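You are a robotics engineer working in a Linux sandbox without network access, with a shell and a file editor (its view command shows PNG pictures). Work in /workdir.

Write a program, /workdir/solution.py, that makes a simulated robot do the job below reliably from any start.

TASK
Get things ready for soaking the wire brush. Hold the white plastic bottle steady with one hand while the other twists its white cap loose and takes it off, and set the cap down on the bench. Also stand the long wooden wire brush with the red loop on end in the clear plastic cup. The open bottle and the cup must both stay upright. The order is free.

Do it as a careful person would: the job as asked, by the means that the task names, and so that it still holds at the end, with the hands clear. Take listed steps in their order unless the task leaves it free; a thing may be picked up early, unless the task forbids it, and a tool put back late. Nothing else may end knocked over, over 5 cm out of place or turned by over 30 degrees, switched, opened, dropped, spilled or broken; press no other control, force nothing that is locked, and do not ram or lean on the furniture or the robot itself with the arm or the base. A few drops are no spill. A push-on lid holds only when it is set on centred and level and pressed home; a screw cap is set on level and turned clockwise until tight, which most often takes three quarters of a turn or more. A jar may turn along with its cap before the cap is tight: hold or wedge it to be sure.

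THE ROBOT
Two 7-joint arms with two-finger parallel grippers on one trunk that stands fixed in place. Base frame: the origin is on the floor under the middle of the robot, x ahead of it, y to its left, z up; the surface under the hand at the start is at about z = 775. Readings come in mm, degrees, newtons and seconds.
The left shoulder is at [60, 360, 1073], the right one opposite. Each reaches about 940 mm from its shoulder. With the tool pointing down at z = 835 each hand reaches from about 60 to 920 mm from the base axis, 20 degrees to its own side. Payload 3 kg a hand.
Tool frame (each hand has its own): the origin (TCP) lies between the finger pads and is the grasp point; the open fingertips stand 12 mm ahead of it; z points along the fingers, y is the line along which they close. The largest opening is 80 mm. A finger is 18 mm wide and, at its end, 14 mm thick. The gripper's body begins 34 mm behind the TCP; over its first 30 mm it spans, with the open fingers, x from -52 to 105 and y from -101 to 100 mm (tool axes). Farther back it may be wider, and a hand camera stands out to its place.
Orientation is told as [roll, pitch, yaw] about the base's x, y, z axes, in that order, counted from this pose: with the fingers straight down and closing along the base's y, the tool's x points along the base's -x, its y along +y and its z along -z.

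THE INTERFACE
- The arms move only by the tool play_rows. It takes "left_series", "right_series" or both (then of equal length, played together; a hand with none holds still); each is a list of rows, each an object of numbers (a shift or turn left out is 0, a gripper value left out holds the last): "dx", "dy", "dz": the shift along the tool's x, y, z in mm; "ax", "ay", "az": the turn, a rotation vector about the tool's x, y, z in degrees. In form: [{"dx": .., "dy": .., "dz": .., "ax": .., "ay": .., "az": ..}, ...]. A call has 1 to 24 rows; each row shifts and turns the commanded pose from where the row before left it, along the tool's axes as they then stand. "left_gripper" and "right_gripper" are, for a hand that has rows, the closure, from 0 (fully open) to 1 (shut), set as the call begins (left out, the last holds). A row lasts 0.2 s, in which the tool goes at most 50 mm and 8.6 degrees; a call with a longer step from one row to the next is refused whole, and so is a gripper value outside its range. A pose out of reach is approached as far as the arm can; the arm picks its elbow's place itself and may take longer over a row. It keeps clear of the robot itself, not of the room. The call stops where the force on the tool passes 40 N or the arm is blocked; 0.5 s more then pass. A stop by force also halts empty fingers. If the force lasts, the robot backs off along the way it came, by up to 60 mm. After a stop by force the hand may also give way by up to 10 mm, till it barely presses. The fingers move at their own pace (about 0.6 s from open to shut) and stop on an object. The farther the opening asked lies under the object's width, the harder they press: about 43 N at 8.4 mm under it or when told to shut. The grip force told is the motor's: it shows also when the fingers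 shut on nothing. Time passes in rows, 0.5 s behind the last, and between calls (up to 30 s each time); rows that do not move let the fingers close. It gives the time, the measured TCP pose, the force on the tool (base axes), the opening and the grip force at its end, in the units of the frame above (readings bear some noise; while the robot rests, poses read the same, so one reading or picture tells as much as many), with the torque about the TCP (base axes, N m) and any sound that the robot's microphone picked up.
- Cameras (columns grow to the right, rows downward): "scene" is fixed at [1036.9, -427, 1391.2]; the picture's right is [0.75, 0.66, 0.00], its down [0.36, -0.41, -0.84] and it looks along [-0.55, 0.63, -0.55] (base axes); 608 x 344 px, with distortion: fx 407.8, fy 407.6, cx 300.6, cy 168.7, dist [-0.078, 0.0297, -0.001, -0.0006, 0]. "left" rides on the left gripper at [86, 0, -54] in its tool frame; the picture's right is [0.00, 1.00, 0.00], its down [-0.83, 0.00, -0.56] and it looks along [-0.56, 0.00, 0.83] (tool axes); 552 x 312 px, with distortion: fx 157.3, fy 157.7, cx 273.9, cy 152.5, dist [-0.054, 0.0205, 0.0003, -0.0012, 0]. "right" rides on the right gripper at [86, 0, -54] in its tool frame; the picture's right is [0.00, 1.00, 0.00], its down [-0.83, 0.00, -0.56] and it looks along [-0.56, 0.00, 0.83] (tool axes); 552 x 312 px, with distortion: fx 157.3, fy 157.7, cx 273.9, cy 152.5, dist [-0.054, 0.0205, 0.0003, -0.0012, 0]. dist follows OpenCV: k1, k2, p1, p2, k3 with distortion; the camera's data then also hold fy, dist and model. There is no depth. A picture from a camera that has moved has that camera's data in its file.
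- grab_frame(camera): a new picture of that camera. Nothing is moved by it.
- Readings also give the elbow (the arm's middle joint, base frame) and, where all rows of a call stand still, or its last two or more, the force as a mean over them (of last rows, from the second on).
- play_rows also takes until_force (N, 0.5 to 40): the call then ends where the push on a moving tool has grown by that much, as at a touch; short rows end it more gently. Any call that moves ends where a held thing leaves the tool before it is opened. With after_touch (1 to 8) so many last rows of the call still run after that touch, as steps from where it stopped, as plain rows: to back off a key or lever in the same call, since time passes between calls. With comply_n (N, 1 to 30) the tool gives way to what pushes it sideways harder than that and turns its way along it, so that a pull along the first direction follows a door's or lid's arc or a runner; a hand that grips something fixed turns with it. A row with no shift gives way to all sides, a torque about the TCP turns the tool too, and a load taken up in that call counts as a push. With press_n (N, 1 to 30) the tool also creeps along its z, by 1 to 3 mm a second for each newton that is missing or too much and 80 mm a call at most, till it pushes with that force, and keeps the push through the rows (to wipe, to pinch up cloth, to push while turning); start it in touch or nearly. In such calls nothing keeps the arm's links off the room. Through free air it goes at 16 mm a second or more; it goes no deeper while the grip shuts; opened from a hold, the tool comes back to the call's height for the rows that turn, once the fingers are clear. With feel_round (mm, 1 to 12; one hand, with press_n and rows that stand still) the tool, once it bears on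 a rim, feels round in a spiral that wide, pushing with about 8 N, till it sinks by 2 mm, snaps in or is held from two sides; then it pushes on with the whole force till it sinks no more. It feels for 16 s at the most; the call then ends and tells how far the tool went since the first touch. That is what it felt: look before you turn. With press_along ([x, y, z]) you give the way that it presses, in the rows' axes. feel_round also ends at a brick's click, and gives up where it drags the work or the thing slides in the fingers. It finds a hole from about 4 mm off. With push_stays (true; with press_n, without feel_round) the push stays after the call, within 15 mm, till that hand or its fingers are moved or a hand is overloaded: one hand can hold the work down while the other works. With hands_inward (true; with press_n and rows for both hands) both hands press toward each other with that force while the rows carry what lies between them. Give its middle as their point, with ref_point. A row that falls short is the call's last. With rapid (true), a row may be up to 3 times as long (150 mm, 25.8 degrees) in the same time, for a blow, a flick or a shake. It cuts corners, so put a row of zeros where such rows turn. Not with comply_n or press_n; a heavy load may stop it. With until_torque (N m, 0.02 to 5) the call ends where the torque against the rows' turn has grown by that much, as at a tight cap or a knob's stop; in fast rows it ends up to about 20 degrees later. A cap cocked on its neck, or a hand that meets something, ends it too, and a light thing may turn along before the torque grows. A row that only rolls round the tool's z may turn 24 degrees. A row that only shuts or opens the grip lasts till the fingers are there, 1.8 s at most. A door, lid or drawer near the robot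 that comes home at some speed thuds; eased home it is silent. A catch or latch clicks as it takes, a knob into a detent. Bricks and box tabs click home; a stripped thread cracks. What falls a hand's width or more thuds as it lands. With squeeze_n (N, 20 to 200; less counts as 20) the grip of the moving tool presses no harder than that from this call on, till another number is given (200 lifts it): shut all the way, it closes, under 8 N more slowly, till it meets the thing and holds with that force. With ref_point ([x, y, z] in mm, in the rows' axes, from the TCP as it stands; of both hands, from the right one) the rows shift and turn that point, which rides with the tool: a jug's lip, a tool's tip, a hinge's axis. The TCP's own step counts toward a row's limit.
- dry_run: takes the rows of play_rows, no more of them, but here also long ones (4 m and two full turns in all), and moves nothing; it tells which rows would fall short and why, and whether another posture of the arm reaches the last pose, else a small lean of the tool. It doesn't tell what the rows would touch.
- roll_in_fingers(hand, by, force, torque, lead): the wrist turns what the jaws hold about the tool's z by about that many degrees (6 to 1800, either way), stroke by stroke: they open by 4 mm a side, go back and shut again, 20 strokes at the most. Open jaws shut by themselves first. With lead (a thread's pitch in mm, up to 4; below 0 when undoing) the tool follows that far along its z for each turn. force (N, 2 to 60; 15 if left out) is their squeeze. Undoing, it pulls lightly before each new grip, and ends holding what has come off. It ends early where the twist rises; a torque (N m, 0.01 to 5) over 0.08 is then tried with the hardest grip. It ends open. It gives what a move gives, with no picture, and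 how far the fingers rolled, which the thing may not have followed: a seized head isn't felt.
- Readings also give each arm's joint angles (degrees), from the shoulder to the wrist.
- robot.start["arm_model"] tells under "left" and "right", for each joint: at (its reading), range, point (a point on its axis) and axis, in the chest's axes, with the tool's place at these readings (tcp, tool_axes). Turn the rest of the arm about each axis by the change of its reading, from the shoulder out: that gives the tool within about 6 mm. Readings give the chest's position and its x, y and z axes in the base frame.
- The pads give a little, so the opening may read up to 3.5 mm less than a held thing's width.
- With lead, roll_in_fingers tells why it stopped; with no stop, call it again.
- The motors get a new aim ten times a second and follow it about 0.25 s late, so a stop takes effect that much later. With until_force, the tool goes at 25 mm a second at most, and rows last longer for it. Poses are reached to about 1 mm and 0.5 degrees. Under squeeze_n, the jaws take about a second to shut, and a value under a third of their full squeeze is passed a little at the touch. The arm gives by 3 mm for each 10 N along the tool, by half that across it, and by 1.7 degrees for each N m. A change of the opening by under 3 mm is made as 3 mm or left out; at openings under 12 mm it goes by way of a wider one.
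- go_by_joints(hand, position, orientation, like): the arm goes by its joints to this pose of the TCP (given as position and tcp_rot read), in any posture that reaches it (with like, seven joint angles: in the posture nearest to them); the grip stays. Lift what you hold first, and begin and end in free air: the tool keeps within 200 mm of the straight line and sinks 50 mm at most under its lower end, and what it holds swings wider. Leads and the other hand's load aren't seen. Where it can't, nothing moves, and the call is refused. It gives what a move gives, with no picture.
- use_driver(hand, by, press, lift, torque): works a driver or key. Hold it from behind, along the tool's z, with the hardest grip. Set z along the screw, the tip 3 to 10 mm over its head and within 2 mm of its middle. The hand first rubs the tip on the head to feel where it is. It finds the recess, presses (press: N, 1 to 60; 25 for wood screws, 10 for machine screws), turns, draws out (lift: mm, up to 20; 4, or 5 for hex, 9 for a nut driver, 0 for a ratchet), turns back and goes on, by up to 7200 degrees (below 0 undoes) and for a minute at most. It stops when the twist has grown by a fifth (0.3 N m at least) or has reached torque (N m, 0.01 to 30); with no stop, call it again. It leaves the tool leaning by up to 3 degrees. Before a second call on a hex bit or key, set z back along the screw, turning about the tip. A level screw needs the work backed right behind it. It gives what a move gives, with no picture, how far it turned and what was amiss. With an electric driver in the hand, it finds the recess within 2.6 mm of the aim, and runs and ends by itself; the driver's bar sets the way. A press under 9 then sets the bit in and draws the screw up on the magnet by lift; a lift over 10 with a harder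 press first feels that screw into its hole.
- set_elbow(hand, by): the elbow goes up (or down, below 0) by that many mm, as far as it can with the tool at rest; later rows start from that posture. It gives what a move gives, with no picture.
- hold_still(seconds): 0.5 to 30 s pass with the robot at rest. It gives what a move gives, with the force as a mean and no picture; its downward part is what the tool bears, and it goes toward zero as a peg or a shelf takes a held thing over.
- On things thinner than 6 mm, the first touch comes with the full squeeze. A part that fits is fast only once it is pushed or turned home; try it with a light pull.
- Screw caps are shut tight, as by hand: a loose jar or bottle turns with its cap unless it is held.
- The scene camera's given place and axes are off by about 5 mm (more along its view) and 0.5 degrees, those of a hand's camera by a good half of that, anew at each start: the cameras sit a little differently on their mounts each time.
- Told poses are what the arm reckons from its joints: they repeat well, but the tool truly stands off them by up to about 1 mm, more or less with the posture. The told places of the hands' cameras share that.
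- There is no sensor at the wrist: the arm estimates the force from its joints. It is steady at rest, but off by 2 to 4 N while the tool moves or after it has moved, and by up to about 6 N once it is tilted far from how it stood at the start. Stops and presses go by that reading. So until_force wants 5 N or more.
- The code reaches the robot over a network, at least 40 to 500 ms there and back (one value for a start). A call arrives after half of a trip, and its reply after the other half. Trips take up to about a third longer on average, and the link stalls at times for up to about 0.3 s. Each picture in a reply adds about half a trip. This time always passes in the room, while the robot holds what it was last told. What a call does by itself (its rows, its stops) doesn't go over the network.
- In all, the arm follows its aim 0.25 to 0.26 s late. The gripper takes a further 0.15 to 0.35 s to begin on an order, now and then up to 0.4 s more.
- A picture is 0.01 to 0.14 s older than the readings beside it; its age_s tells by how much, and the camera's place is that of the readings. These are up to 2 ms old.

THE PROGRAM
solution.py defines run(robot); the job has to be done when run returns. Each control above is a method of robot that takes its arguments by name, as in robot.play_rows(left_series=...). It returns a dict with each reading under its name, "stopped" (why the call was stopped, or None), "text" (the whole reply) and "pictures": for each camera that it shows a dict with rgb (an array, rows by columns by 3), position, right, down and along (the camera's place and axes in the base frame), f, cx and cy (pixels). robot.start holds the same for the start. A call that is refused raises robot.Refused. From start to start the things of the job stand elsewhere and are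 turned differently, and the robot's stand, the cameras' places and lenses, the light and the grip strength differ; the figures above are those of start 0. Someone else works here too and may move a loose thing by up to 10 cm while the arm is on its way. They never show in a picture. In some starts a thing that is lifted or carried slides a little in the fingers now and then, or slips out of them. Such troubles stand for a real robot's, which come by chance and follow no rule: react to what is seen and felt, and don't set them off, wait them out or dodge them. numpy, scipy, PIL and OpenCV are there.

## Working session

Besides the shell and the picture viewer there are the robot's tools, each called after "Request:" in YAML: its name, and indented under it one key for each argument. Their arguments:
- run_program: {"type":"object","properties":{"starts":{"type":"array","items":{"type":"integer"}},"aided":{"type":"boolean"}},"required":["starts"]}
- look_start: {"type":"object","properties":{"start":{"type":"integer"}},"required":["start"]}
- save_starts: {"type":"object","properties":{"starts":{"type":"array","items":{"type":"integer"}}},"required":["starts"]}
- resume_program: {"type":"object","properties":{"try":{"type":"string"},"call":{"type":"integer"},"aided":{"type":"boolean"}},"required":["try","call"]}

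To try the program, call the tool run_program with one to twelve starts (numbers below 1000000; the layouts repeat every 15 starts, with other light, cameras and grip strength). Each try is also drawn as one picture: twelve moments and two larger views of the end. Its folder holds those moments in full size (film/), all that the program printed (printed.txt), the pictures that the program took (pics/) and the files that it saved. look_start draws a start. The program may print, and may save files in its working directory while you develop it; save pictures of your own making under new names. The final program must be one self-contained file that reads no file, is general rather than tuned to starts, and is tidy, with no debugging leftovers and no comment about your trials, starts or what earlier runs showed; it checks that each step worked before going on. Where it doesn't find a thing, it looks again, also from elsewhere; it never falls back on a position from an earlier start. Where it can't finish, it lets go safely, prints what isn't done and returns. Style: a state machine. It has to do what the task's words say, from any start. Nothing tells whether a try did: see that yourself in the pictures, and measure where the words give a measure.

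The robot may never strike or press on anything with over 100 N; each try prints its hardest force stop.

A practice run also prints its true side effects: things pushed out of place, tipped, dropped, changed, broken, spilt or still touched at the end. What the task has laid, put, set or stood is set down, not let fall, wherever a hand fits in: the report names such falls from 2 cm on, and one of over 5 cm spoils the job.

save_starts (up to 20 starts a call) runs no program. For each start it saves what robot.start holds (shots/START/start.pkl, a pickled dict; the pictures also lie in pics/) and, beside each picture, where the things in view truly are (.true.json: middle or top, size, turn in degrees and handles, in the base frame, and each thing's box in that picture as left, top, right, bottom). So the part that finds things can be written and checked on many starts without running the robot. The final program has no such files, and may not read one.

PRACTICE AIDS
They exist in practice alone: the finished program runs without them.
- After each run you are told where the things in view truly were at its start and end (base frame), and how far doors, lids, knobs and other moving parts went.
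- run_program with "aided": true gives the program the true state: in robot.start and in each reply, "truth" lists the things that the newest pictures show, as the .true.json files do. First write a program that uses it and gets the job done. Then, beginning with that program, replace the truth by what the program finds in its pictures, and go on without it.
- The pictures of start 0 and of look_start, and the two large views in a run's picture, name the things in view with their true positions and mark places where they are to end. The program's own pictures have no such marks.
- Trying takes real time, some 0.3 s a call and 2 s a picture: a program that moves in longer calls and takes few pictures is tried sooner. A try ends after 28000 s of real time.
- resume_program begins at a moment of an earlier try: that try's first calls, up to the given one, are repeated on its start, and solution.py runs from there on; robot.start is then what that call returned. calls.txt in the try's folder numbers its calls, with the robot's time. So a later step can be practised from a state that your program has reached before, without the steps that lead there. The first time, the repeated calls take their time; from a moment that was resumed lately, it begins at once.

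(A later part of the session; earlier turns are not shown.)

```bash
cd /workdir; cat src/65_plan.py
```

```text
# ---------------------------------------------------------------- planning

HIGH, HIGH_WITH_BRUSH = 1100.0, 1180.0  # heights from which a hand may swing round freely
HOLD_HEIGHT, HOLD_TILT, HOLD_SHORT = 868.0, 20.0, 8.0
CAP_GRIP_HEIGHT, CAP_BELOW_TCP, CAP_LIFT = 934.0, 14.0, 35.0
STROKE = 70.0
CAP_OPENING, BRUSH_OPENING, PASS_OPENING = 48.0, 42.0, 56.0
BRUSH_LEAN = 14.0
LOOP_GRIP = -76.0  # where along the brush the fingers close square on its loop end

Route = namedtuple("Route", "arm opening poses postures merit")


def between(a, b, share):
    swing = Rotation.from_matrix(a.R.T @ b.R).as_rotvec()
    return Pose(a.p + share * (b.p - a.p), a.R @ Rotation.from_rotvec(share * swing).as_matrix())


def stacked(poses):
    return Pose(np.array([pose.p for pose in poses]), np.array([pose.R for pose in poses]))


def sphere_gaps(middles, radii, others):
    """For each row of spheres, the least gap to the other spheres."""
    gaps = np.full(middles.shape[:-1], np.inf)
    for radius in np.unique(others[:, 3]):
        tree = cKDTree(others[others[:, 3] == radius, :3])
        gaps = np.minimum(gaps, tree.query(middles, distance_upper_bound=radius + 130)[0] - radius)
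    return (gaps - radii).min(-1)


def find_routes(scene, arms, paths, gap, skip=(), least=5.0, height=HIGH, posture=None, other=None, limit=240):
    """Yield routes along these (merit, poses) paths that are free and in reach, the better ones first.

    A route begins at a gate at the given height, or else from a given posture. The fingers may
    touch the bench and the brush, and the hand the things named in skip; other holds the spheres
    of the other arm.
    """
    body, fingers = hand_body(), hand_fingers(gap)

    def room_round(middles, radii, skip):
        gaps = (scene.clearance(middles, skip) - radii).min(-1)
        return gaps if other is None else np.minimum(gaps, sphere_gaps(middles, radii, other))

    def room_over_bench(middles, radii):
        return np.where((middles[..., 2] - radii).min(-1) > BENCH + 8, room_round(middles, radii, skip), -1)

    def room_for_hand(tools):
        bulk, tips = (part[:, :3] @ tools.R.transpose(0, 2, 1) + tools.p[:, None] for part in (body, fingers))
        return np.minimum(room_over_bench(bulk, body[:, 3]), room_round(tips, 0, {*skip, "brush"}))

    def follow(arm, chosen):
        ways = [poses if posture is not None else [arm.gate(poses[0], height), *poses] for _, poses in chosen]
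        seeds = arm.seeds if posture is None else np.atleast_2d(posture)
        q, good, steps = np.tile(seeds, (len(ways), 1)), np.arange(len(ways) * len(seeds)), 40
        room, leeway, postures = np.full(len(q), 30.0), np.full(len(q), 30.0), []
        for leg, share in [(0, 0)] + list(itertools.product(range(len(ways[0]) - 1), (0.25, 0.5, 0.75, 1))):
            tools = stacked([between(way[leg], way[leg + 1], share) for way in ways])
            which = good // len(seeds)
            q[good], reached = arm.solve(Pose(tools.p[which], tools.R[which]), q[good], steps)
            room[good] = np.minimum.reduce([room[good], room_for_hand(tools)[which],
                                            room_over_bench(arm.links(q[good]), arm.RADII)])
            leeway[good] = np.minimum(leeway[good], arm.leeway(q[good]))
            good, steps = good[reached & (room[good] > least) & (leeway[good] > 5)], 8
            if not len(good):
                return []
            if share in (0, 1):
                postures.append(q.copy())
        elbow = arm.links(q[good])[:, 1, 2]
        merits = room[good] + 0.6 * leeway[good] + np.minimum(elbow - 1250, 0) / 15
        best = {i // len(seeds): (i, merit) for merit, i in sorted(zip(merits, good))}
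        return [Route(arm, gap, ways[k], [at[i] for at in postures], merit + chosen[k][0])
                for k, (i, merit) in best.items()]

    if not paths:
        return
    room = room_for_hand(stacked([poses[-1] for _, poses in paths]))
    order = np.argsort([-merit - min(gap, 30) for (merit, _), gap in zip(paths, room)])
    queues = [[paths[i] for i in order if room[i] > least and all(arm.slack(pose) > 8 for pose in paths[i][1])][:limit]
              for arm in arms]
    for first in range(0, limit, 24):
        routes = [route for arm, queue in zip(arms, queues) if queue[first:]
                  for route in follow(arm, queue[first:first + 24])]
        yield from sorted(routes, key=lambda route: -route.merit)[:6]


def pointing_down(yaw):
    return turn("z", yaw) @ DOWN


def yaw_of(pose):
    """The heading of a tool whose fingers close level."""
    return np.degrees(np.arctan2(-pose.R[0, 1], pose.R[1, 1]))


def watch_routes(scene, arm, start, posture, target, shapes):
    """Routes to poses from which the camera sees a target while the other arm takes these shapes in turn."""
    paths = []
    for spot, height, yaw in itertools.product(square_grid(target, 320, 80), (1090, 1200), range(-90, 91, 45)):
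        pose = Pose(at_height(spot, height), pointing_down(yaw))
        camera = place(pose, HAND_CAMERA)
        back, aside, below = (target - camera) @ pose.R * [-1, 1, 1]
        if 0.1 * below < back < 0.85 * below and abs(aside) < below and arm.slack(pose) > 20:
            paths.append((-0.15 * np.linalg.norm(target - camera) - 0.1 * abs(yaw), [start, pose], camera))
    sight = np.linspace([camera for _, _, camera in paths], target, 14, axis=1)[:, :-2]
    first, later = (np.minimum(sphere_gaps(sight, 0, np.vstack(part)), 70) for part in (shapes[:2], shapes[1:]))
    first = np.minimum(first, 60 + scene.clearance(sight).min(1))
    paths = [(merit + (a + b) / 2, poses) for (merit, poses, _), a, b in zip(paths, first, later) if a > 10]
    return find_routes(scene, [arm], paths, 80, least=25, posture=posture, other=np.vstack(shapes))


# ---------------------------------------------------------------- planning for the bottle

def hold_path(bottle, yaw):
    """Poses that bring the fingers round the bottle's body from the side, the camera underneath."""
    ahead = heading(yaw)
    hold = Pose(at_height(bottle, HOLD_HEIGHT) - HOLD_SHORT * ahead, turn("z", yaw) @ turn("y", HOLD_TILT - 90) @ DOWN)
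    return [shifted(hold, 55 * UP - 80 * ahead), shifted(hold, -30 * ahead), hold]


def twist_path(bottle, yaw):
    """Poses over the cap and at the beginning and end of a stroke round it."""
    cap = at_height(bottle, CAP_GRIP_HEIGHT)
    begin, end = (Pose(cap, pointing_down(yaw + way * STROKE / 2)) for way in (-1, 1))
    return [raised(begin, 45), begin, end]


def cap_routes(scene, arm, start, posture, other=None, home=None):
    """Routes that carry the cap from a pose in the air to a bare spot, off the bottle's way home."""
    scene = scene.changed(cap=None)
    spots = square_grid(BENCH_MIDDLE, BENCH_SPAN, 20)
    bare = np.minimum(scene.room.bare_round(spots), scene.clearance(spots + 10 * UP))
    for foot in np.linspace(scene.bottle, scene.bottle if home is None else home, 8):
        bare = np.minimum(bare, np.linalg.norm(spots - foot, axis=1) - 40)
    paths = []
    for (spot, room), swing in itertools.product(zip(spots[bare > 38], bare[bare > 38]), range(-150, 151, 30)):
        down = Pose(spot + CAP_BELOW_TCP * UP, turn("z", swing) @ start.R)
        merit = 0.4 * min(room, 80) - 0.08 * distance(spot, start.p) - 0.03 * abs(swing)
        paths.append((merit, [start, Pose(at_height(spot, start.p[2]), down.R), down]))
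    return find_routes(scene, [arm], paths, CAP_OPENING, least=12, posture=posture, other=other, limit=480)


def cap_taking_routes(scene, arms):
    """Routes that take the cap up from the bench."""
    takes = [Pose(scene.cap + (CAP_BELOW_TCP + 1) * UP, pointing_down(yaw)) for yaw in range(-180, 180, 15)]
    return find_routes(scene, arms, [(0, [raised(take, 100), take]) for take in takes], PASS_OPENING, {"cap"}, 8)


def opening_plans(scene, arms, home, least=10):
    """Yield routes for holding the bottle and for twisting its cap, after which the cap can be set down."""
    paths = [(0, hold_path(scene.bottle, yaw)) for yaw in range(-110, 111, 5)]
    for hold in itertools.islice(find_routes(scene, arms, paths, 80, {"bottle"}, least), 8):
        arm = next(arm for arm in arms if arm is not hold.arm)
        holder = hold.arm.spheres(hold.postures[-1], 76)
        twists = [(0, twist_path(scene.bottle, yaw_of(hold.poses[-1]) + flip)) for flip in (0, 180)]
        for twist in find_routes(scene, [arm], twists, CAP_OPENING, {"bottle"}, least=0, other=holder):
            if any(cap_routes(scene, arm, raised(twist.poses[-1], CAP_LIFT), twist.postures[-1], holder, home)):
                yield hold, twist


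def bottle_routes(scene, arms, to):
    """Routes that take the bottle by its top and carry it just over the bench."""
    line = np.linspace(scene.bottle, to, 12) + 12 * UP
    gaps = scene.clearance(line, {"bottle"})
    if scene.room.bare_round(line[-1:])[0] < 44 or gaps[-1] < 44 or gaps.min() < min(gaps[0] - 1, 44):
        return iter(())
    paths = []
    for yaw in range(-180, 180, 20):
        take, put = (Pose(at_height(foot, CAP_GRIP_HEIGHT - 1), pointing_down(yaw)) for foot in (scene.bottle, to))
        paths.append((-0.03 * abs(yaw), [raised(take, 70), take, put, raised(put, 70)]))
    return find_routes(scene, arms, paths, CAP_OPENING, {"bottle"}, least=8)


def room_making_routes(scene, arms, home):
    """Yield routes that carry the bottle to where there is room to open it, the nearest places first."""
    for radius, count, least in ((33, 12, 18), (33, 24, 14), (65, 14, 18), (100, 18, 18), (145, 24, 16), (200, 24, 14)):
        found = []
        for foot in home + ring(radius, 0, count):
            for route in itertools.islice(bottle_routes(scene, arms, foot), 1):
                for hold, _ in itertools.islice(opening_plans(scene.changed(bottle=foot), arms, home, least), 1):
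                    found.append(route._replace(merit=hold.merit))
        yield from sorted(found, key=lambda route: -route.merit)


def homing_routes(scene, arms, home):
    """Yield routes that carry the bottle back to where it stood, or else near it."""
    for foot in (home, *(home + ring(15, 0, 8)), *(home + ring(30, 0, 12))):
        yield from bottle_routes(scene, arms, foot)


# ---------------------------------------------------------------- planning for the brush

def stick_point(along):
    """The middle of what the fingers close on at a place along the brush."""
    return np.array([along, np.interp(along, (-92, -78, -30, 30, 70), (-4, -6, 3, 3, -8)), 8.0])


def held_at(grip):
    """Where along the brush the fingers are; grip is the brush's pose in the tool frame."""
    return inverse(grip).p[0]


def grasp_on(brush, along, tilt, skew=0, flip=0):
    """The tool pose that takes the brush across its stick.

    The fingers lean toward the bristles by tilt; without flip the camera is on that side.
    """
    return compose(brush, Pose(stick_point(along), turn("z", skew) @ turn("y", -tilt) @ pointing_down(180 + flip)))


def fingers_reach(R, opening, way):
    """How far the fingertips stand out from the TCP in a direction."""
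    x, y, z = way @ R
    return 9 * abs(x) + (opening / 2 + 14) * abs(y) + max(12 * z, -8 * z)


def over_bench(pose, opening, gap):
    """The pose raised or lowered until the fingertips keep this gap from the bench."""
    return Pose(at_height(pose.p, BENCH + gap + fingers_reach(pose.R, opening, -UP)), pose.R)


def turned_about(pose, pivot, degrees):
    return Pose(pivot + turn("z", degrees) @ (pose.p - pivot), turn("z", degrees) @ pose.R)


def room_round_brush(scene, brush):
    return scene.clearance(place(brush, BRUSH_SHAPE), {"brush"}).min()


def stand_path(cup, grip, yaw, lean_to):
    """Poses that lower the brush, held as grip tells, into the cup, leaning, and then draw the hand back."""
    along = grip.R[:, 0]
    across = np.cross([0, 1, 0], along) / np.linalg.norm(np.cross([0, 1, 0], along))
    upright = np.c_[-UP, heading(yaw), heading(yaw - 90)] @ np.c_[along, across, np.cross(along, across)].T
    R = turn(heading(yaw + lean_to + 90), BRUSH_LEAN) @ upright
    tip = at_height(cup, BENCH + 5) - 7 * heading(yaw + lean_to)
    inside = Pose(tip - R @ place(grip, BRUSH_TIP), R)
    over = raised(inside, 130)
    return [shifted(over, 45 * UP - 100 * R[:, 2] * [1, 1, 0]), over, inside, shifted(inside, -60 * R[:, 2])]


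def stand_routes(scene, arm, grip):
    paths = [(-0.15 * min(abs(lean_to), 180 - abs(lean_to)), stand_path(scene.cup, grip, yaw, lean_to))
             for yaw in range(-180, 180, 12) for lean_to in range(-135, 181, 45) if held_at(grip) < -45]
    return find_routes(scene.changed(brush=None), [arm], paths, BRUSH_OPENING, (), 12, HIGH_WITH_BRUSH)


def lay_routes(scene, arm, grip):
    """Routes that lay the carried brush on a bare part of the bench, as flat as the hand allows."""
    spots = square_grid(BENCH_MIDDLE, 300, 30)
    paths = []
    for spot, yaw in itertools.product(spots[scene.room.bare_round(spots) > 30], range(-180, 180, 30)):
        flat = Pose(spot, turn("z", yaw))
        room = min(room_round_brush(scene, flat), scene.room.bare_round(place(flat, BRUSH_SHAPE)).min())
        for slope in (0, 8, 16) * int(room > 20):
            R = flat.R @ turn("y", slope)
            down = compose(Pose(place(flat, BRUSH_TIP) - R @ BRUSH_TIP, R), inverse(grip))
            paths.append((0.3 * min(room, 70) - 2 * slope, [raised(down, 100), down]))
    return find_routes(scene, [arm], paths, BRUSH_OPENING, (), 10, HIGH_WITH_BRUSH, limit=480)


def pass_plans(scene, giver, taker, grip):
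    """Yield routes on which one hand offers the brush in the air and the other takes its free end."""
    by_loop, side = held_at(grip) > -30, SIDE[giver.side]
    offers = []
    for x, swing, slope in itertools.product((480, 580), (60, 90, 120), (0, 20, 40)):
        lie = turn("z", side * swing) @ turn("y", slope) if by_loop else turn("z", -side * swing) @ turn("y", -slope)
        offer = compose(Pose(np.array([x, 0, 1090.0]), lie), inverse(grip))
        back = shifted(offer, -70 * offer.R[:, 2])
        offers.append((0, [shifted(back, [0, side * 120, 0]), back, offer]))
    air = scene.changed(brush=None)
    for offer in find_routes(air, [giver], offers, BRUSH_OPENING, (), 25, HIGH_WITH_BRUSH):
        brush = compose(offer.poses[-1], grip)
        other = np.vstack([giver.spheres(q, BRUSH_OPENING) for q in offer.postures[-3:]])
        grasps = ([grasp_on(brush, LOOP_GRIP - 3, tilt) for tilt in (70, 90, 110)] if by_loop else
                  [grasp_on(brush, 30, tilt) for tilt in (0, -20, -40)])
        paths = [(-3 * i, [shifted(grasp, -back * grasp.R[:, 2]) for back in (170, 80, 0)])
                 for i, grasp in enumerate(grasps)]
        for take in find_routes(air, [taker], paths, PASS_OPENING, (), 15, HIGH_WITH_BRUSH, other=other):
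            if not by_loop or any(stand_routes(scene, taker, compose(inverse(take.poses[-1]), brush))):
                yield offer, take


def take_routes(scene, arms, least):
    """Yield routes that take the lying brush: first those that lead straight to the cup, then by way of a pass."""
    now = room_round_brush(scene, scene.brush)
    for direct, alongs, skews, flips in ((True, (LOOP_GRIP, LOOP_GRIP - 6, LOOP_GRIP + 6), (0, -5, 5), (0,)),
                                         (False, (14, -2, 30, 70), (0, -6, 6, -12, 12), (0, 180)),
                                         (False, (LOOP_GRIP,), (0, -5, 5), (0, 180))):
        paths = []
        for along, skew in itertools.product(alongs, skews):
            squared = turned_about(scene.brush, place(scene.brush, stick_point(along)), skew)
            if room_round_brush(scene, squared) < min(now - 2, 8):
                continue
            for tilt, flip in itertools.product(range(-8 if direct else -40, 41, 4), flips):
                grasp = over_bench(grasp_on(scene.brush, along, tilt, skew, flip), BRUSH_OPENING, 2.0)
                merit = -0.8 * abs(skew) - 0.1 * abs(along - alongs[0]) - 0.2 * abs(tilt - 24 * direct)
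                paths.append((merit, [raised(grasp, 100), grasp]))
        routes = find_routes(scene, arms, paths, BRUSH_OPENING, (), least, HIGH_WITH_BRUSH)
        for route in itertools.islice(routes, 6):
            grip = compose(inverse(route.poses[-1]), scene.brush)
            taker = next(arm for arm in arms if arm is not route.arm)
            if any(stand_routes(scene, route.arm, grip) if direct else pass_plans(scene, route.arm, taker, grip)):
                yield route


def pushes(brush):
    """Yield ways to push the brush sideways: merit, opening, place touched, direction, hand yaws, outcome.

    Spread fingers round its middle steer it. Shut fingers at one end swing it about the other.
    """
    places = ((25, 10, 48), (2, -4, 48), (-84, 7, 0), (-84, -19, 0), (-60, 7, 0), (-60, -18, 0), (78, 4, 0),
              (78, -22, 0))
    for way, (along, edge, opening) in itertools.product((30, 50, 70, 95), places):
        spot, push = place(brush, [along, edge, 0]), -np.sign(edge) * brush.R[:, 1]
        swings = (0, -0.25, 0.25, -0.5, 0.5) if opening else (-np.degrees(np.sign(edge * along) / (abs(along) + 68)),)
        for swing in way * np.array(swings):
            pushed = shifted(turned_about(brush, spot, swing), way * push)
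            yaws = (90, -90) if opening else range(0, 360, 30)
            yield -0.1 * way - 0.2 * abs(swing), opening, spot, push, yaws, pushed


def push_routes(scene, arms, least):
    """Yield routes on which the fingertips push the brush to where it can be taken."""
    brush, found = scene.brush, []
    now = room_round_brush(scene, brush)
    for merit, opening, spot, push, yaws, pushed in pushes(brush):
        room = min(room_round_brush(scene, between(brush, pushed, share)) for share in (0.25, 0.5, 0.75, 1))
        if room < min(now - 2, 8) or scene.room.bare_round(place(pushed, [[-40, 0, 0], [40, 0, 0]])).min() < 5:
            continue
        paths, motion = [], compose(pushed, inverse(brush))
        for yaw, tilt, roll in itertools.product(yaws, range(-30, 31, 10), (0,) if opening else (0, -14, 14)):
            R = brush.R @ turn("z", yaw) @ turn("y", -tilt) @ turn("x", roll) @ DOWN
            touch = over_bench(Pose(spot - fingers_reach(R, opening, push) * push, R), opening, 3.0)
            begin = shifted(touch, -7 * push)
            paths.append((-0.2 * (abs(tilt) + abs(roll)), [raised(begin, 100), begin, compose(motion, touch)]))
        for route in itertools.islice(find_routes(scene, arms, paths, opening, (), 0.7 * least), 1):
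            for take in itertools.islice(take_routes(scene.changed(brush=pushed), arms, least + 3), 1):
                found.append(route._replace(merit=merit + route.merit + take.merit))
    yield from sorted(found, key=lambda route: -route.merit)
```

```bash
cd /workdir; cat src/10_geometry.py src/20_view.py src/30_round.py src/40_brush.py
```

```text
"""Open the white bottle with two hands and stand the wire brush in the clear cup.

Units are mm, degrees and newtons; places are in the robot's base frame.
"""
import itertools
from collections import Counter, namedtuple
from enum import Enum, auto

import cv2
import numpy as np
from scipy import ndimage
from scipy.interpolate import CubicSpline
from scipy.spatial import cKDTree
from scipy.spatial.transform import Rotation

BENCH = 775.0
BENCH_MIDDLE, BENCH_SPAN = np.array([660.0, 0.0, BENCH]), 400  # the square that is searched
UP = np.array([0.0, 0.0, 1.0])
DOWN = np.diag([-1.0, 1.0, -1.0])  # tool axes with the fingers straight down
TRUNK_RADIUS = 40.0
SIDE = {"left": 1, "right": -1}


# ---------------------------------------------------------------- geometry

Pose = namedtuple("Pose", "p R")


def turn(axis, degrees):
    """Rotation matrices about a unit vector, or about "x", "y" or "z"."""
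    if isinstance(axis, str):
        axis = np.eye(3)["xyz".index(axis)]
    return Rotation.from_rotvec(np.radians(np.asarray(degrees, float))[..., None] * axis).as_matrix()


def angle_between(Ra, Rb):
    return np.degrees(Rotation.from_matrix(Ra.T @ Rb).magnitude())


def place(pose, points):
    return np.asarray(points, float) @ pose.R.T + pose.p


def compose(a, b):
    return Pose(place(a, b.p), a.R @ b.R)


def inverse(pose):
    return Pose(-pose.R.T @ pose.p, pose.R.T)


def shifted(pose, by):
    return Pose(pose.p + by, pose.R)


def raised(pose, by):
    return shifted(pose, by * UP)


def at_height(xy, z):
    return np.array([xy[0], xy[1], z], float)


def heading(degrees):
    return turn("z", degrees)[..., 0]


def distance(a, b):
    return float(np.linalg.norm(np.asarray(a)[:2] - np.asarray(b)[:2]))


def ring(radius, z, count=48):
    return radius * heading(np.linspace(0, 360, count, endpoint=False)) + z * UP


def box_points(low, high, step):
    """Points on the faces of a box."""
    axes = [np.linspace(a, b, max(2, int(np.ceil((b - a) / step)) + 1)) for a, b in zip(low, high)]
    grid = np.stack(np.meshgrid(*axes, indexing="ij"), -1).reshape(-1, 3)
    return grid[(np.isclose(grid, low) | np.isclose(grid, high)).any(1)]


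# ---------------------------------------------------------------- pictures

def blur(image, sigma):
    return cv2.GaussianBlur(image, (0, 0), sigma)


def ramp(value, low, high):
    return np.clip((value - low) / (high - low), 0, 1).astype(np.float32)


def sample(image, uv):
    """Bilinear values of an image at any array of pixel places."""
    flat = np.asarray(uv, np.float32).reshape(-1, 2)
    count = len(flat)
    flat = np.pad(flat, ((0, -count % 1024), (0, 0))).reshape(-1, 1024, 2)
    values = cv2.remap(image, flat, None, cv2.INTER_LINEAR, borderMode=cv2.BORDER_CONSTANT)
    return values.reshape(-1, *image.shape[2:])[:count].reshape(uv.shape[:-1] + image.shape[2:])


def convex_mask(shape, corners):
    """A mask of the convex hull of these (column, row) places."""
    mask = np.zeros(shape, np.uint8)
    if len(corners):
        hull = cv2.convexHull(np.round(np.clip(corners, -1e4, 1e4) * 8).astype(np.int32))
        cv2.fillConvexPoly(mask, hull, 1, shift=3)
    return mask > 0


class View:
    """A picture, its camera and the colour cues drawn from it."""

    def __init__(self, picture, tool=None, gap=None, mount_error=np.zeros(3)):
        self.tool, self.gap = tool, gap
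        self.origin = np.array(picture["position"], float)
        self.axes = Rotation.from_matrix([picture[k] for k in ("right", "down", "along")]).as_matrix()
        self.focal = np.array([picture["f"], picture.get("fy", picture["f"])])
        self.centre = np.array([picture["cx"], picture["cy"]])
        self.dist = np.array(picture.get("dist", np.zeros(5)), float)
        self.log_rgb = np.log(blur(np.asarray(picture["rgb"], np.float32), 0.6) + 12)
        self.light = self.log_rgb.mean(2)
        self.open = np.ones(self.light.shape, np.float32)
        if tool is not None:
            self.origin = self.origin + tool.R @ mount_error
            self._mask_hand()
        self.open[:2] = self.open[-2:] = self.open[:, :2] = self.open[:, -2:] = 0
        self._read_colours()

    def _mask_hand(self):
        half = self.gap / 2
        parts = [((-20, -95, -60), (21, 95, -33))]
        for s in (1, -1):
            parts += [((-10, s * half, -7), (10, s * (half + 15), 13)),
                      ((-11, s * (half + 8), -34), (11, s * (half + 28), -5))]
        for a, b in parts:
            uv = self.project(place(self.tool, box_points(np.minimum(a, b), np.maximum(a, b), 12)))
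            self.open[convex_mask(self.open.shape, uv)] = 0

    def hide(self, spheres):
        """Leave out what these spheres (x, y, z, radius) cover; those of no radius outline one body."""
        balls, body = spheres[spheres[:, 3] > 0], spheres[spheres[:, 3] == 0, :3]
        round_shape = np.vstack([ring(1, 0, 8), ring(0.7, 0.7, 6), ring(0.7, -0.7, 6), UP, -UP])
        for points in [ball[:3] + (ball[3] + 5) * round_shape for ball in balls] + [body]:
            ahead = (points - self.origin) @ self.axes[2] > 20
            self.open[convex_mask(self.open.shape, self.project(points[ahead]))] = 0

    def _read_colours(self):
        """Cues are judged against the wood in the same picture, which cancels the light."""
        r, g, b = self.log_rgb.transpose(2, 0, 1)
        warmth, rosy = r - b, r - g
        wood = (warmth > 0.3) & (warmth < 1.1) & (rosy > 0.15 * warmth) & (rosy < 0.55 * warmth)
        wood &= (self.open > 0) & (self.light > np.percentile(self.light, 50))
        wood_warmth = np.percentile(warmth[wood], 65) if wood.sum() > 500 else 0.6
        wood_light = np.median(self.light[wood]) if wood.sum() > 500 else 5.1
        self.warmth = warmth / wood_warmth
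        self.shade = self.light - wood_light
        tint = 3 * (g - 0.55 * r - 0.45 * b)
        self.pallor = 1 - np.sqrt(self.warmth ** 2 + tint ** 2 + np.minimum(self.shade + 0.1, 0) ** 2)
        self.pallor = np.maximum(self.pallor, -0.2).astype(np.float32)
        self.white = ramp(self.pallor, 0.5, 0.75)
        self.dark = ramp(self.shade, -0.5, -0.8)
        self.red = ramp(rosy - 0.3 * np.maximum(g - b, 0), 0.2, 0.6)
        self.yellow = ramp(g - b - 1.5 * np.abs(rosy), 0.3, 0.7)
        self.wood = (ramp(self.warmth, 0.5, 0.65) * ramp(self.shade, -0.8, -0.6)
                     * (1 - self.red) * (1 - self.yellow))

    def detail(self, points):
        """Pixels to the mm at these points."""
        return self.focal[0] / np.maximum(np.linalg.norm(points - self.origin, axis=-1), 50)

    def project(self, points):
        q = (np.asarray(points, float) - self.origin) @ self.axes.T
        x, y = (np.clip(q[..., i] / np.maximum(q[..., 2], 1.0), -4, 4) for i in (0, 1))
        k1, k2, p1, p2, k3 = self.dist
        r2 = x * x + y * y
        gain = 1 + r2 * (k1 + r2 * (k2 + r2 * k3))
        u = x * gain + 2 * p1 * x * y + p2 * (r2 + 2 * x * x)
        v = y * gain + p1 * (r2 + 2 * y * y) + 2 * p2 * x * y
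        return np.stack([u, v], -1) * self.focal + self.centre

    def covered_by(self, blocks):
        """A mask of the pixels that show any of these blocks."""
        mask = np.zeros(self.open.shape, bool)
        for block in blocks:
            mask |= convex_mask(mask.shape, self.project(block.corners()))
        return mask

    def read(self, cue, points):
        """A cue at these points, and whether the camera has them in its picture."""
        uv = self.project(points)
        return sample(getattr(self, cue), uv), sample(self.open, uv) > 0.99


def find_mount_error(views):
    """How far a hand camera sits off its told place, from the dark pads on the white fingers."""
    along = np.linspace(0.1, 0.9, 9)[:, None]
    corner, tip, heel = np.array([[9.6, 8.7, -5.5], [9.6, 8.7, 12.0], [-7.9, 8.7, -5.5]])
    seam = np.vstack([corner + along * (tip - corner), corner + along * (heel - corner)])

    def contrast(errors):
        total = 0
        for view, s in itertools.product(views, (1, -1)):
            points = (seam + [0, view.gap / 2, 0]) * [1, s, 1] - errors[:, None]
            uv = view.project(place(view.tool, points))
            bright = np.exp(view.light)
            outer, inner = (sample(bright, uv + [k * s * 1.5, 0]) for k in (1, -1))
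            total = total + ((outer - inner) / (np.mean(outer + inner, 1, keepdims=True) + 20)).mean(1)
        return total / (2 * len(views))

    best = np.zeros(3)
    for span, count in ((7.0, 21), (1.0, 11), (0.25, 11)):
        steps = np.linspace(-span, span, count)
        errors = best + np.array(list(itertools.product(steps, repeat=3)))
        scores = contrast(errors)
        best = errors[scores.argmax()]
    return best, scores.max()


def mean_cue(views, cue, points):
    """A cue at these points, averaged over the views that show them; near views count more."""
    total = weights = 0
    for view in views:
        values, seen = view.read(cue, points)
        weight = seen * view.detail(points) ** 2
        total, weights = total + weight * values, weights + weight
    return (total / (weights + 0.01)).astype(np.float32)

# ---------------------------------------------------------------- finding round things

# parts: convex profiles as (radius, height over the foot); contrast: its pallor against the bench;
# enough: the outline score from which it counts as found
Round = namedtuple("Round", "name parts contrast enough")
BOTTLE_BODY = [(37.5, 1), (37.5, 97), (14, 137)]
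BOTTLE = Round("bottle", [BOTTLE_BODY, [(17, 145), (17, 161)]], 0.5, 0.38)
OPEN_BOTTLE = Round("bottle", [BOTTLE_BODY, [(14, 143), (14, 158)]], 0.5, 0.38)
CUP = Round("cup", [[(29, 1), (39, 110)]], 0.2, 0.42)
CAP = Round("cap", [[(17, 1), (17, 16)]], 0.5, 0.52)
CANISTER_LID = Round("canister", [[(22.5, 42), (22.5, 52)]], 0.5, 0.22)


def outline(view, feet, profile, per_leg):
    """Closed pixel outlines of a convex round body that stands on each of these feet."""
    radius, height = np.array(profile, float).T
    away = view.origin - feet
    reach = np.hypot(away[:, :1], away[:, 1:2]) + 1e-6
    over = away[:, 2:] - height
    slope = -np.diff(radius) / np.diff(height)
    graze = np.arccos(np.clip((radius[:-1] - slope * over[:, :-1]) / reach, -1, 1))
    corners = np.hstack([np.pi * (over[:, :1] < 0), graze, np.pi * (over[:, -1:] > 0)])
    nodes = np.arange(2 * len(radius))
    steps = np.linspace(0, nodes[-1], nodes[-1] * per_leg + 1)
    blend = np.maximum(1 - np.abs(np.r_[steps[:0:-1], steps] - nodes[:, None]), 0)
    angle = np.repeat(corners, 2, 1)[:, 1:-1] @ blend * np.r_[-np.ones(len(steps) - 1), np.ones(len(steps))]
    angle += np.arctan2(away[:, 1:2], away[:, :1])
    r, z = np.repeat(radius, 2) @ blend, np.repeat(height, 2) @ blend
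    return view.project(feet[:, None] + np.stack([r * np.cos(angle), r * np.sin(angle), z + 0 * angle], -1))


def outline_score(views, thing, feet, spread, per_leg):
    """How well the thing's outline parts pale from less pale, about 0 to 1, at each foot."""
    found = seen = 0
    for view in views:
        gap = np.maximum(spread * view.detail(feet + 60 * UP), 1.3)
        uv = np.concatenate([np.stack([o[:, :-1], o[:, 1:]]) for o in
                             (outline(view, feet, part, per_leg) for part in thing.parts)], 2)
        middle, edge = uv.mean(0), uv[1] - uv[0]
        length = np.linalg.norm(edge, axis=-1) + 1e-6
        outward = edge[..., ::-1] * [-1, 1] * (gap[:, None] / length)[..., None]
        step = sample(view.pallor, middle - outward) - sample(view.pallor, middle + outward)
        weight = length / length.sum(1, keepdims=True) * (sample(view.open, middle + outward) > 0.99)
        found = found + (weight * np.tanh(step / thing.contrast)).sum(1)
        seen = seen + weight.sum(1)
    return found / (seen + 0.3)


def square_grid(centre, span, step):
    steps = np.arange(-span, span + step / 2, step)
    return centre + np.array([(x, y, 0) for x in steps for y in steps])


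def refine_round(views, thing, foot):
    for span, step, spread in ((10, 2.5, 3.5), (3, 0.75, 0), (1, 0.25, 0)):
        feet = square_grid(foot, span, step)
        scores = outline_score(views, thing, feet, spread, 14)
        foot = feet[scores.argmax()]
    return foot, scores.max()


def peaks(points, scores, count, apart):
    """Indices of the best points that keep a distance from each other."""
    scores, picked = scores.copy(), []
    while len(picked) < count and np.isfinite(scores).any():
        picked.append(scores.argmax())
        scores[np.linalg.norm(points - points[picked[-1]], axis=1) < apart] = -np.inf
    return picked


def find_round(views, thing, feet):
    """The foot point of a round thing that stands near any of these, or None."""
    if not len(feet):
        return None
    scores = outline_score(views, thing, feet, 7, 6)
    foot, score = max((refine_round(views, thing, feet[i]) for i in peaks(feet, scores, 4, 25)), key=lambda f: f[1])
    return foot if score > thing.enough else None


def shows_round(view, thing, foot):
    """Whether a view bears out that the thing stands at this foot."""
    return outline_score([view], thing, square_grid(foot, 5, 1), 0, 14).max() > 0.6 * thing.enough

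# ---------------------------------------------------------------- finding the brush

# The brush's own frame: x runs from its middle to the bristle end, z is up as it lies.
BRUSH_TIP = np.array([104.0, -5.0, 7.0])
KNOT = np.array([-24.6, 12.1, 15.0])
LABEL = np.array([4.0, 3.4, 13.0])
LOOP = CubicSpline(np.arange(11), [
    (-30.7, 8.8, 15.8), (-45.9, 2.8, 15.8), (-62, 1.5, 15.3), (-74.8, 1.3, 14.2), (-83.3, 1.3, 13.8),
    (-90.2, -2.6, 11.8), (-91, -11.2, 7.5), (-80, -16.6, 4.5), (-64.1, -15.4, 7.3), (-49, -7.9, 14),
    (-29.8, 6.3, 14.9)])
BRUSH_SHAPE = np.vstack([box_points((-104, -6, 1), (104, 8, 13), 16), box_points((45, -21, 1), (95, -6, 13), 25),
                         LOOP(np.arange(11)), KNOT + ring(6, 3, 4)])


def brush_marks():
    """For each colour cue, points on the brush that show it (weight over 0) or don't."""
    t = np.linspace(0, 10, 41)
    cord, beside = LOOP(t), np.cross(LOOP(t, 1), UP)
    beside *= 6 / np.linalg.norm(beside, axis=1, keepdims=True)
    red = np.vstack([cord, KNOT + ring(3.5, 0, 8)])
    bare = np.vstack([cord + beside, cord - beside, KNOT + ring(10, 0, 12)])
    bare = bare[cKDTree(red[:, :2]).query(bare[:, :2])[0] > 5.5]
    yellow = LABEL + [(x, y, 0) for x in (-7, -3.5, 0, 3.5, 7) for y in (-3.5, 0, 3.5)]
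    border = LABEL + np.array([(x, y, 0) for x in (-7, 0, 7) for y in (-8, 8)]
                              + [(x, y, 0) for x in (-12, 12) for y in (-3.5, 0, 3.5)])

    def weighted(inside, outside, share):
        return np.vstack([inside, outside]), share * np.r_[np.full(len(inside), 1 / len(inside)),
                                                           np.full(len(outside), -0.7 / len(outside))]

    return {"red": weighted(red, bare, 0.65), "yellow": weighted(yellow, border, 0.35)}


BRUSH_MARKS = brush_marks()


def fit_brush(views, guess, pivot, scatter):
    """The brush pose near a guess that best shows its red loop and yellow label, and its score.

    scatter is how far it may be off, as shifts along and turns about its axes through pivot.
    """
    random = np.random.default_rng(0)
    scatter = np.array(scatter, float)
    mean, shape = np.zeros(6), np.eye(6)
    for softness in (3, 3, 2, 2, 1.5, 1, 0.5, 0.5, 0, 0, 0, 0):
        tries = mean + np.vstack([np.zeros(6), random.normal(size=(900, 6))]) @ shape.T
        R = guess.R @ Rotation.from_rotvec(tries[:, 3:] * scatter[3:], degrees=True).as_matrix()
        p = place(guess, pivot + tries[:, :3] * scatter[:3]) - R @ pivot
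        found = seen = 0
        for view, (cue, (points, weights)) in itertools.product(views, BRUSH_MARKS.items()):
            uv = view.project(points @ R.transpose(0, 2, 1) + p[:, None])
            detail = view.detail(place(guess, KNOT))
            picture = blur(getattr(view, cue) * view.open, max(softness * detail, 0.4))
            found = found + detail ** 2 * sample(picture, uv) @ weights
            seen = seen + detail ** 2 * (0.1 + sample(view.open, uv[0])) @ np.maximum(weights, 0)
        scores = found / seen
        order = np.argsort(0.004 * scores.max() * (tries ** 2).sum(1) - scores)[:50]
        mean = tries[order].mean(0)
        shape = np.linalg.cholesky(0.7 * np.cov(tries[order].T) + 0.3 * shape @ shape.T)
    return Pose(p[order[0]], R[order[0]]), scores[order[0]]


def find_brush(views, room):
    """The best pose of the brush lying on the bench, and its score."""
    step, pivot = 3.0, np.array([-40.0, 0, 13])
    cells = square_grid(BENCH_MIDDLE + pivot[2] * UP, BENCH_SPAN + 60, step)
    size = int(round(np.sqrt(len(cells))))
    plans = {cue: blur(mean_cue(views, cue, cells).reshape(size, size), 0.7) for cue in BRUSH_MARKS}
    yaws = np.arange(0, 360, 6)
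    scores = np.zeros((len(yaws), size, size), np.float32)
    for (i, yaw), (cue, (points, weights)) in itertools.product(enumerate(yaws), BRUSH_MARKS.items()):
        pattern = np.zeros((45, 45), np.float32)
        spots = np.round((points - pivot) @ turn("z", yaw).T / step).astype(int) + 22
        np.add.at(pattern, (spots[:, 0], spots[:, 1]), weights)
        scores[i] += cv2.filter2D(plans[cue], -1, pattern, borderType=cv2.BORDER_CONSTANT)
    best_yaw = yaws[scores.argmax(0).ravel()]
    lying_low = np.all([room.top(cells + along * heading(best_yaw)) < BENCH + 50 for along in (-40, 40, 110)], 0)
    fits = []
    for i in peaks(cells, scores.max(0).ravel() * lying_low, 3, 30):
        R = turn("z", best_yaw[i])
        fits.append(fit_brush(views, Pose(cells[i] - R @ pivot, R), pivot, (4, 4, 0, 0, 0, 5)))
    return max(fits, key=lambda fit: fit[1])


def loop_shows_over(views, cup):
    """Whether there is a place in the air over the cup's rim that all views but one at most show red."""
    points = np.vstack([square_grid(at_height(cup, z), 78, 3) for z in range(894, 966, 3)])
    red, seen = np.array([view.read("red", points) for view in views]).transpose(1, 0, 2)
    agreeing = ((red > 0.5) * seen).sum(0)
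    return bool(((agreeing >= 3) & (agreeing >= seen.sum(0) - 1)).sum() > 15)
```

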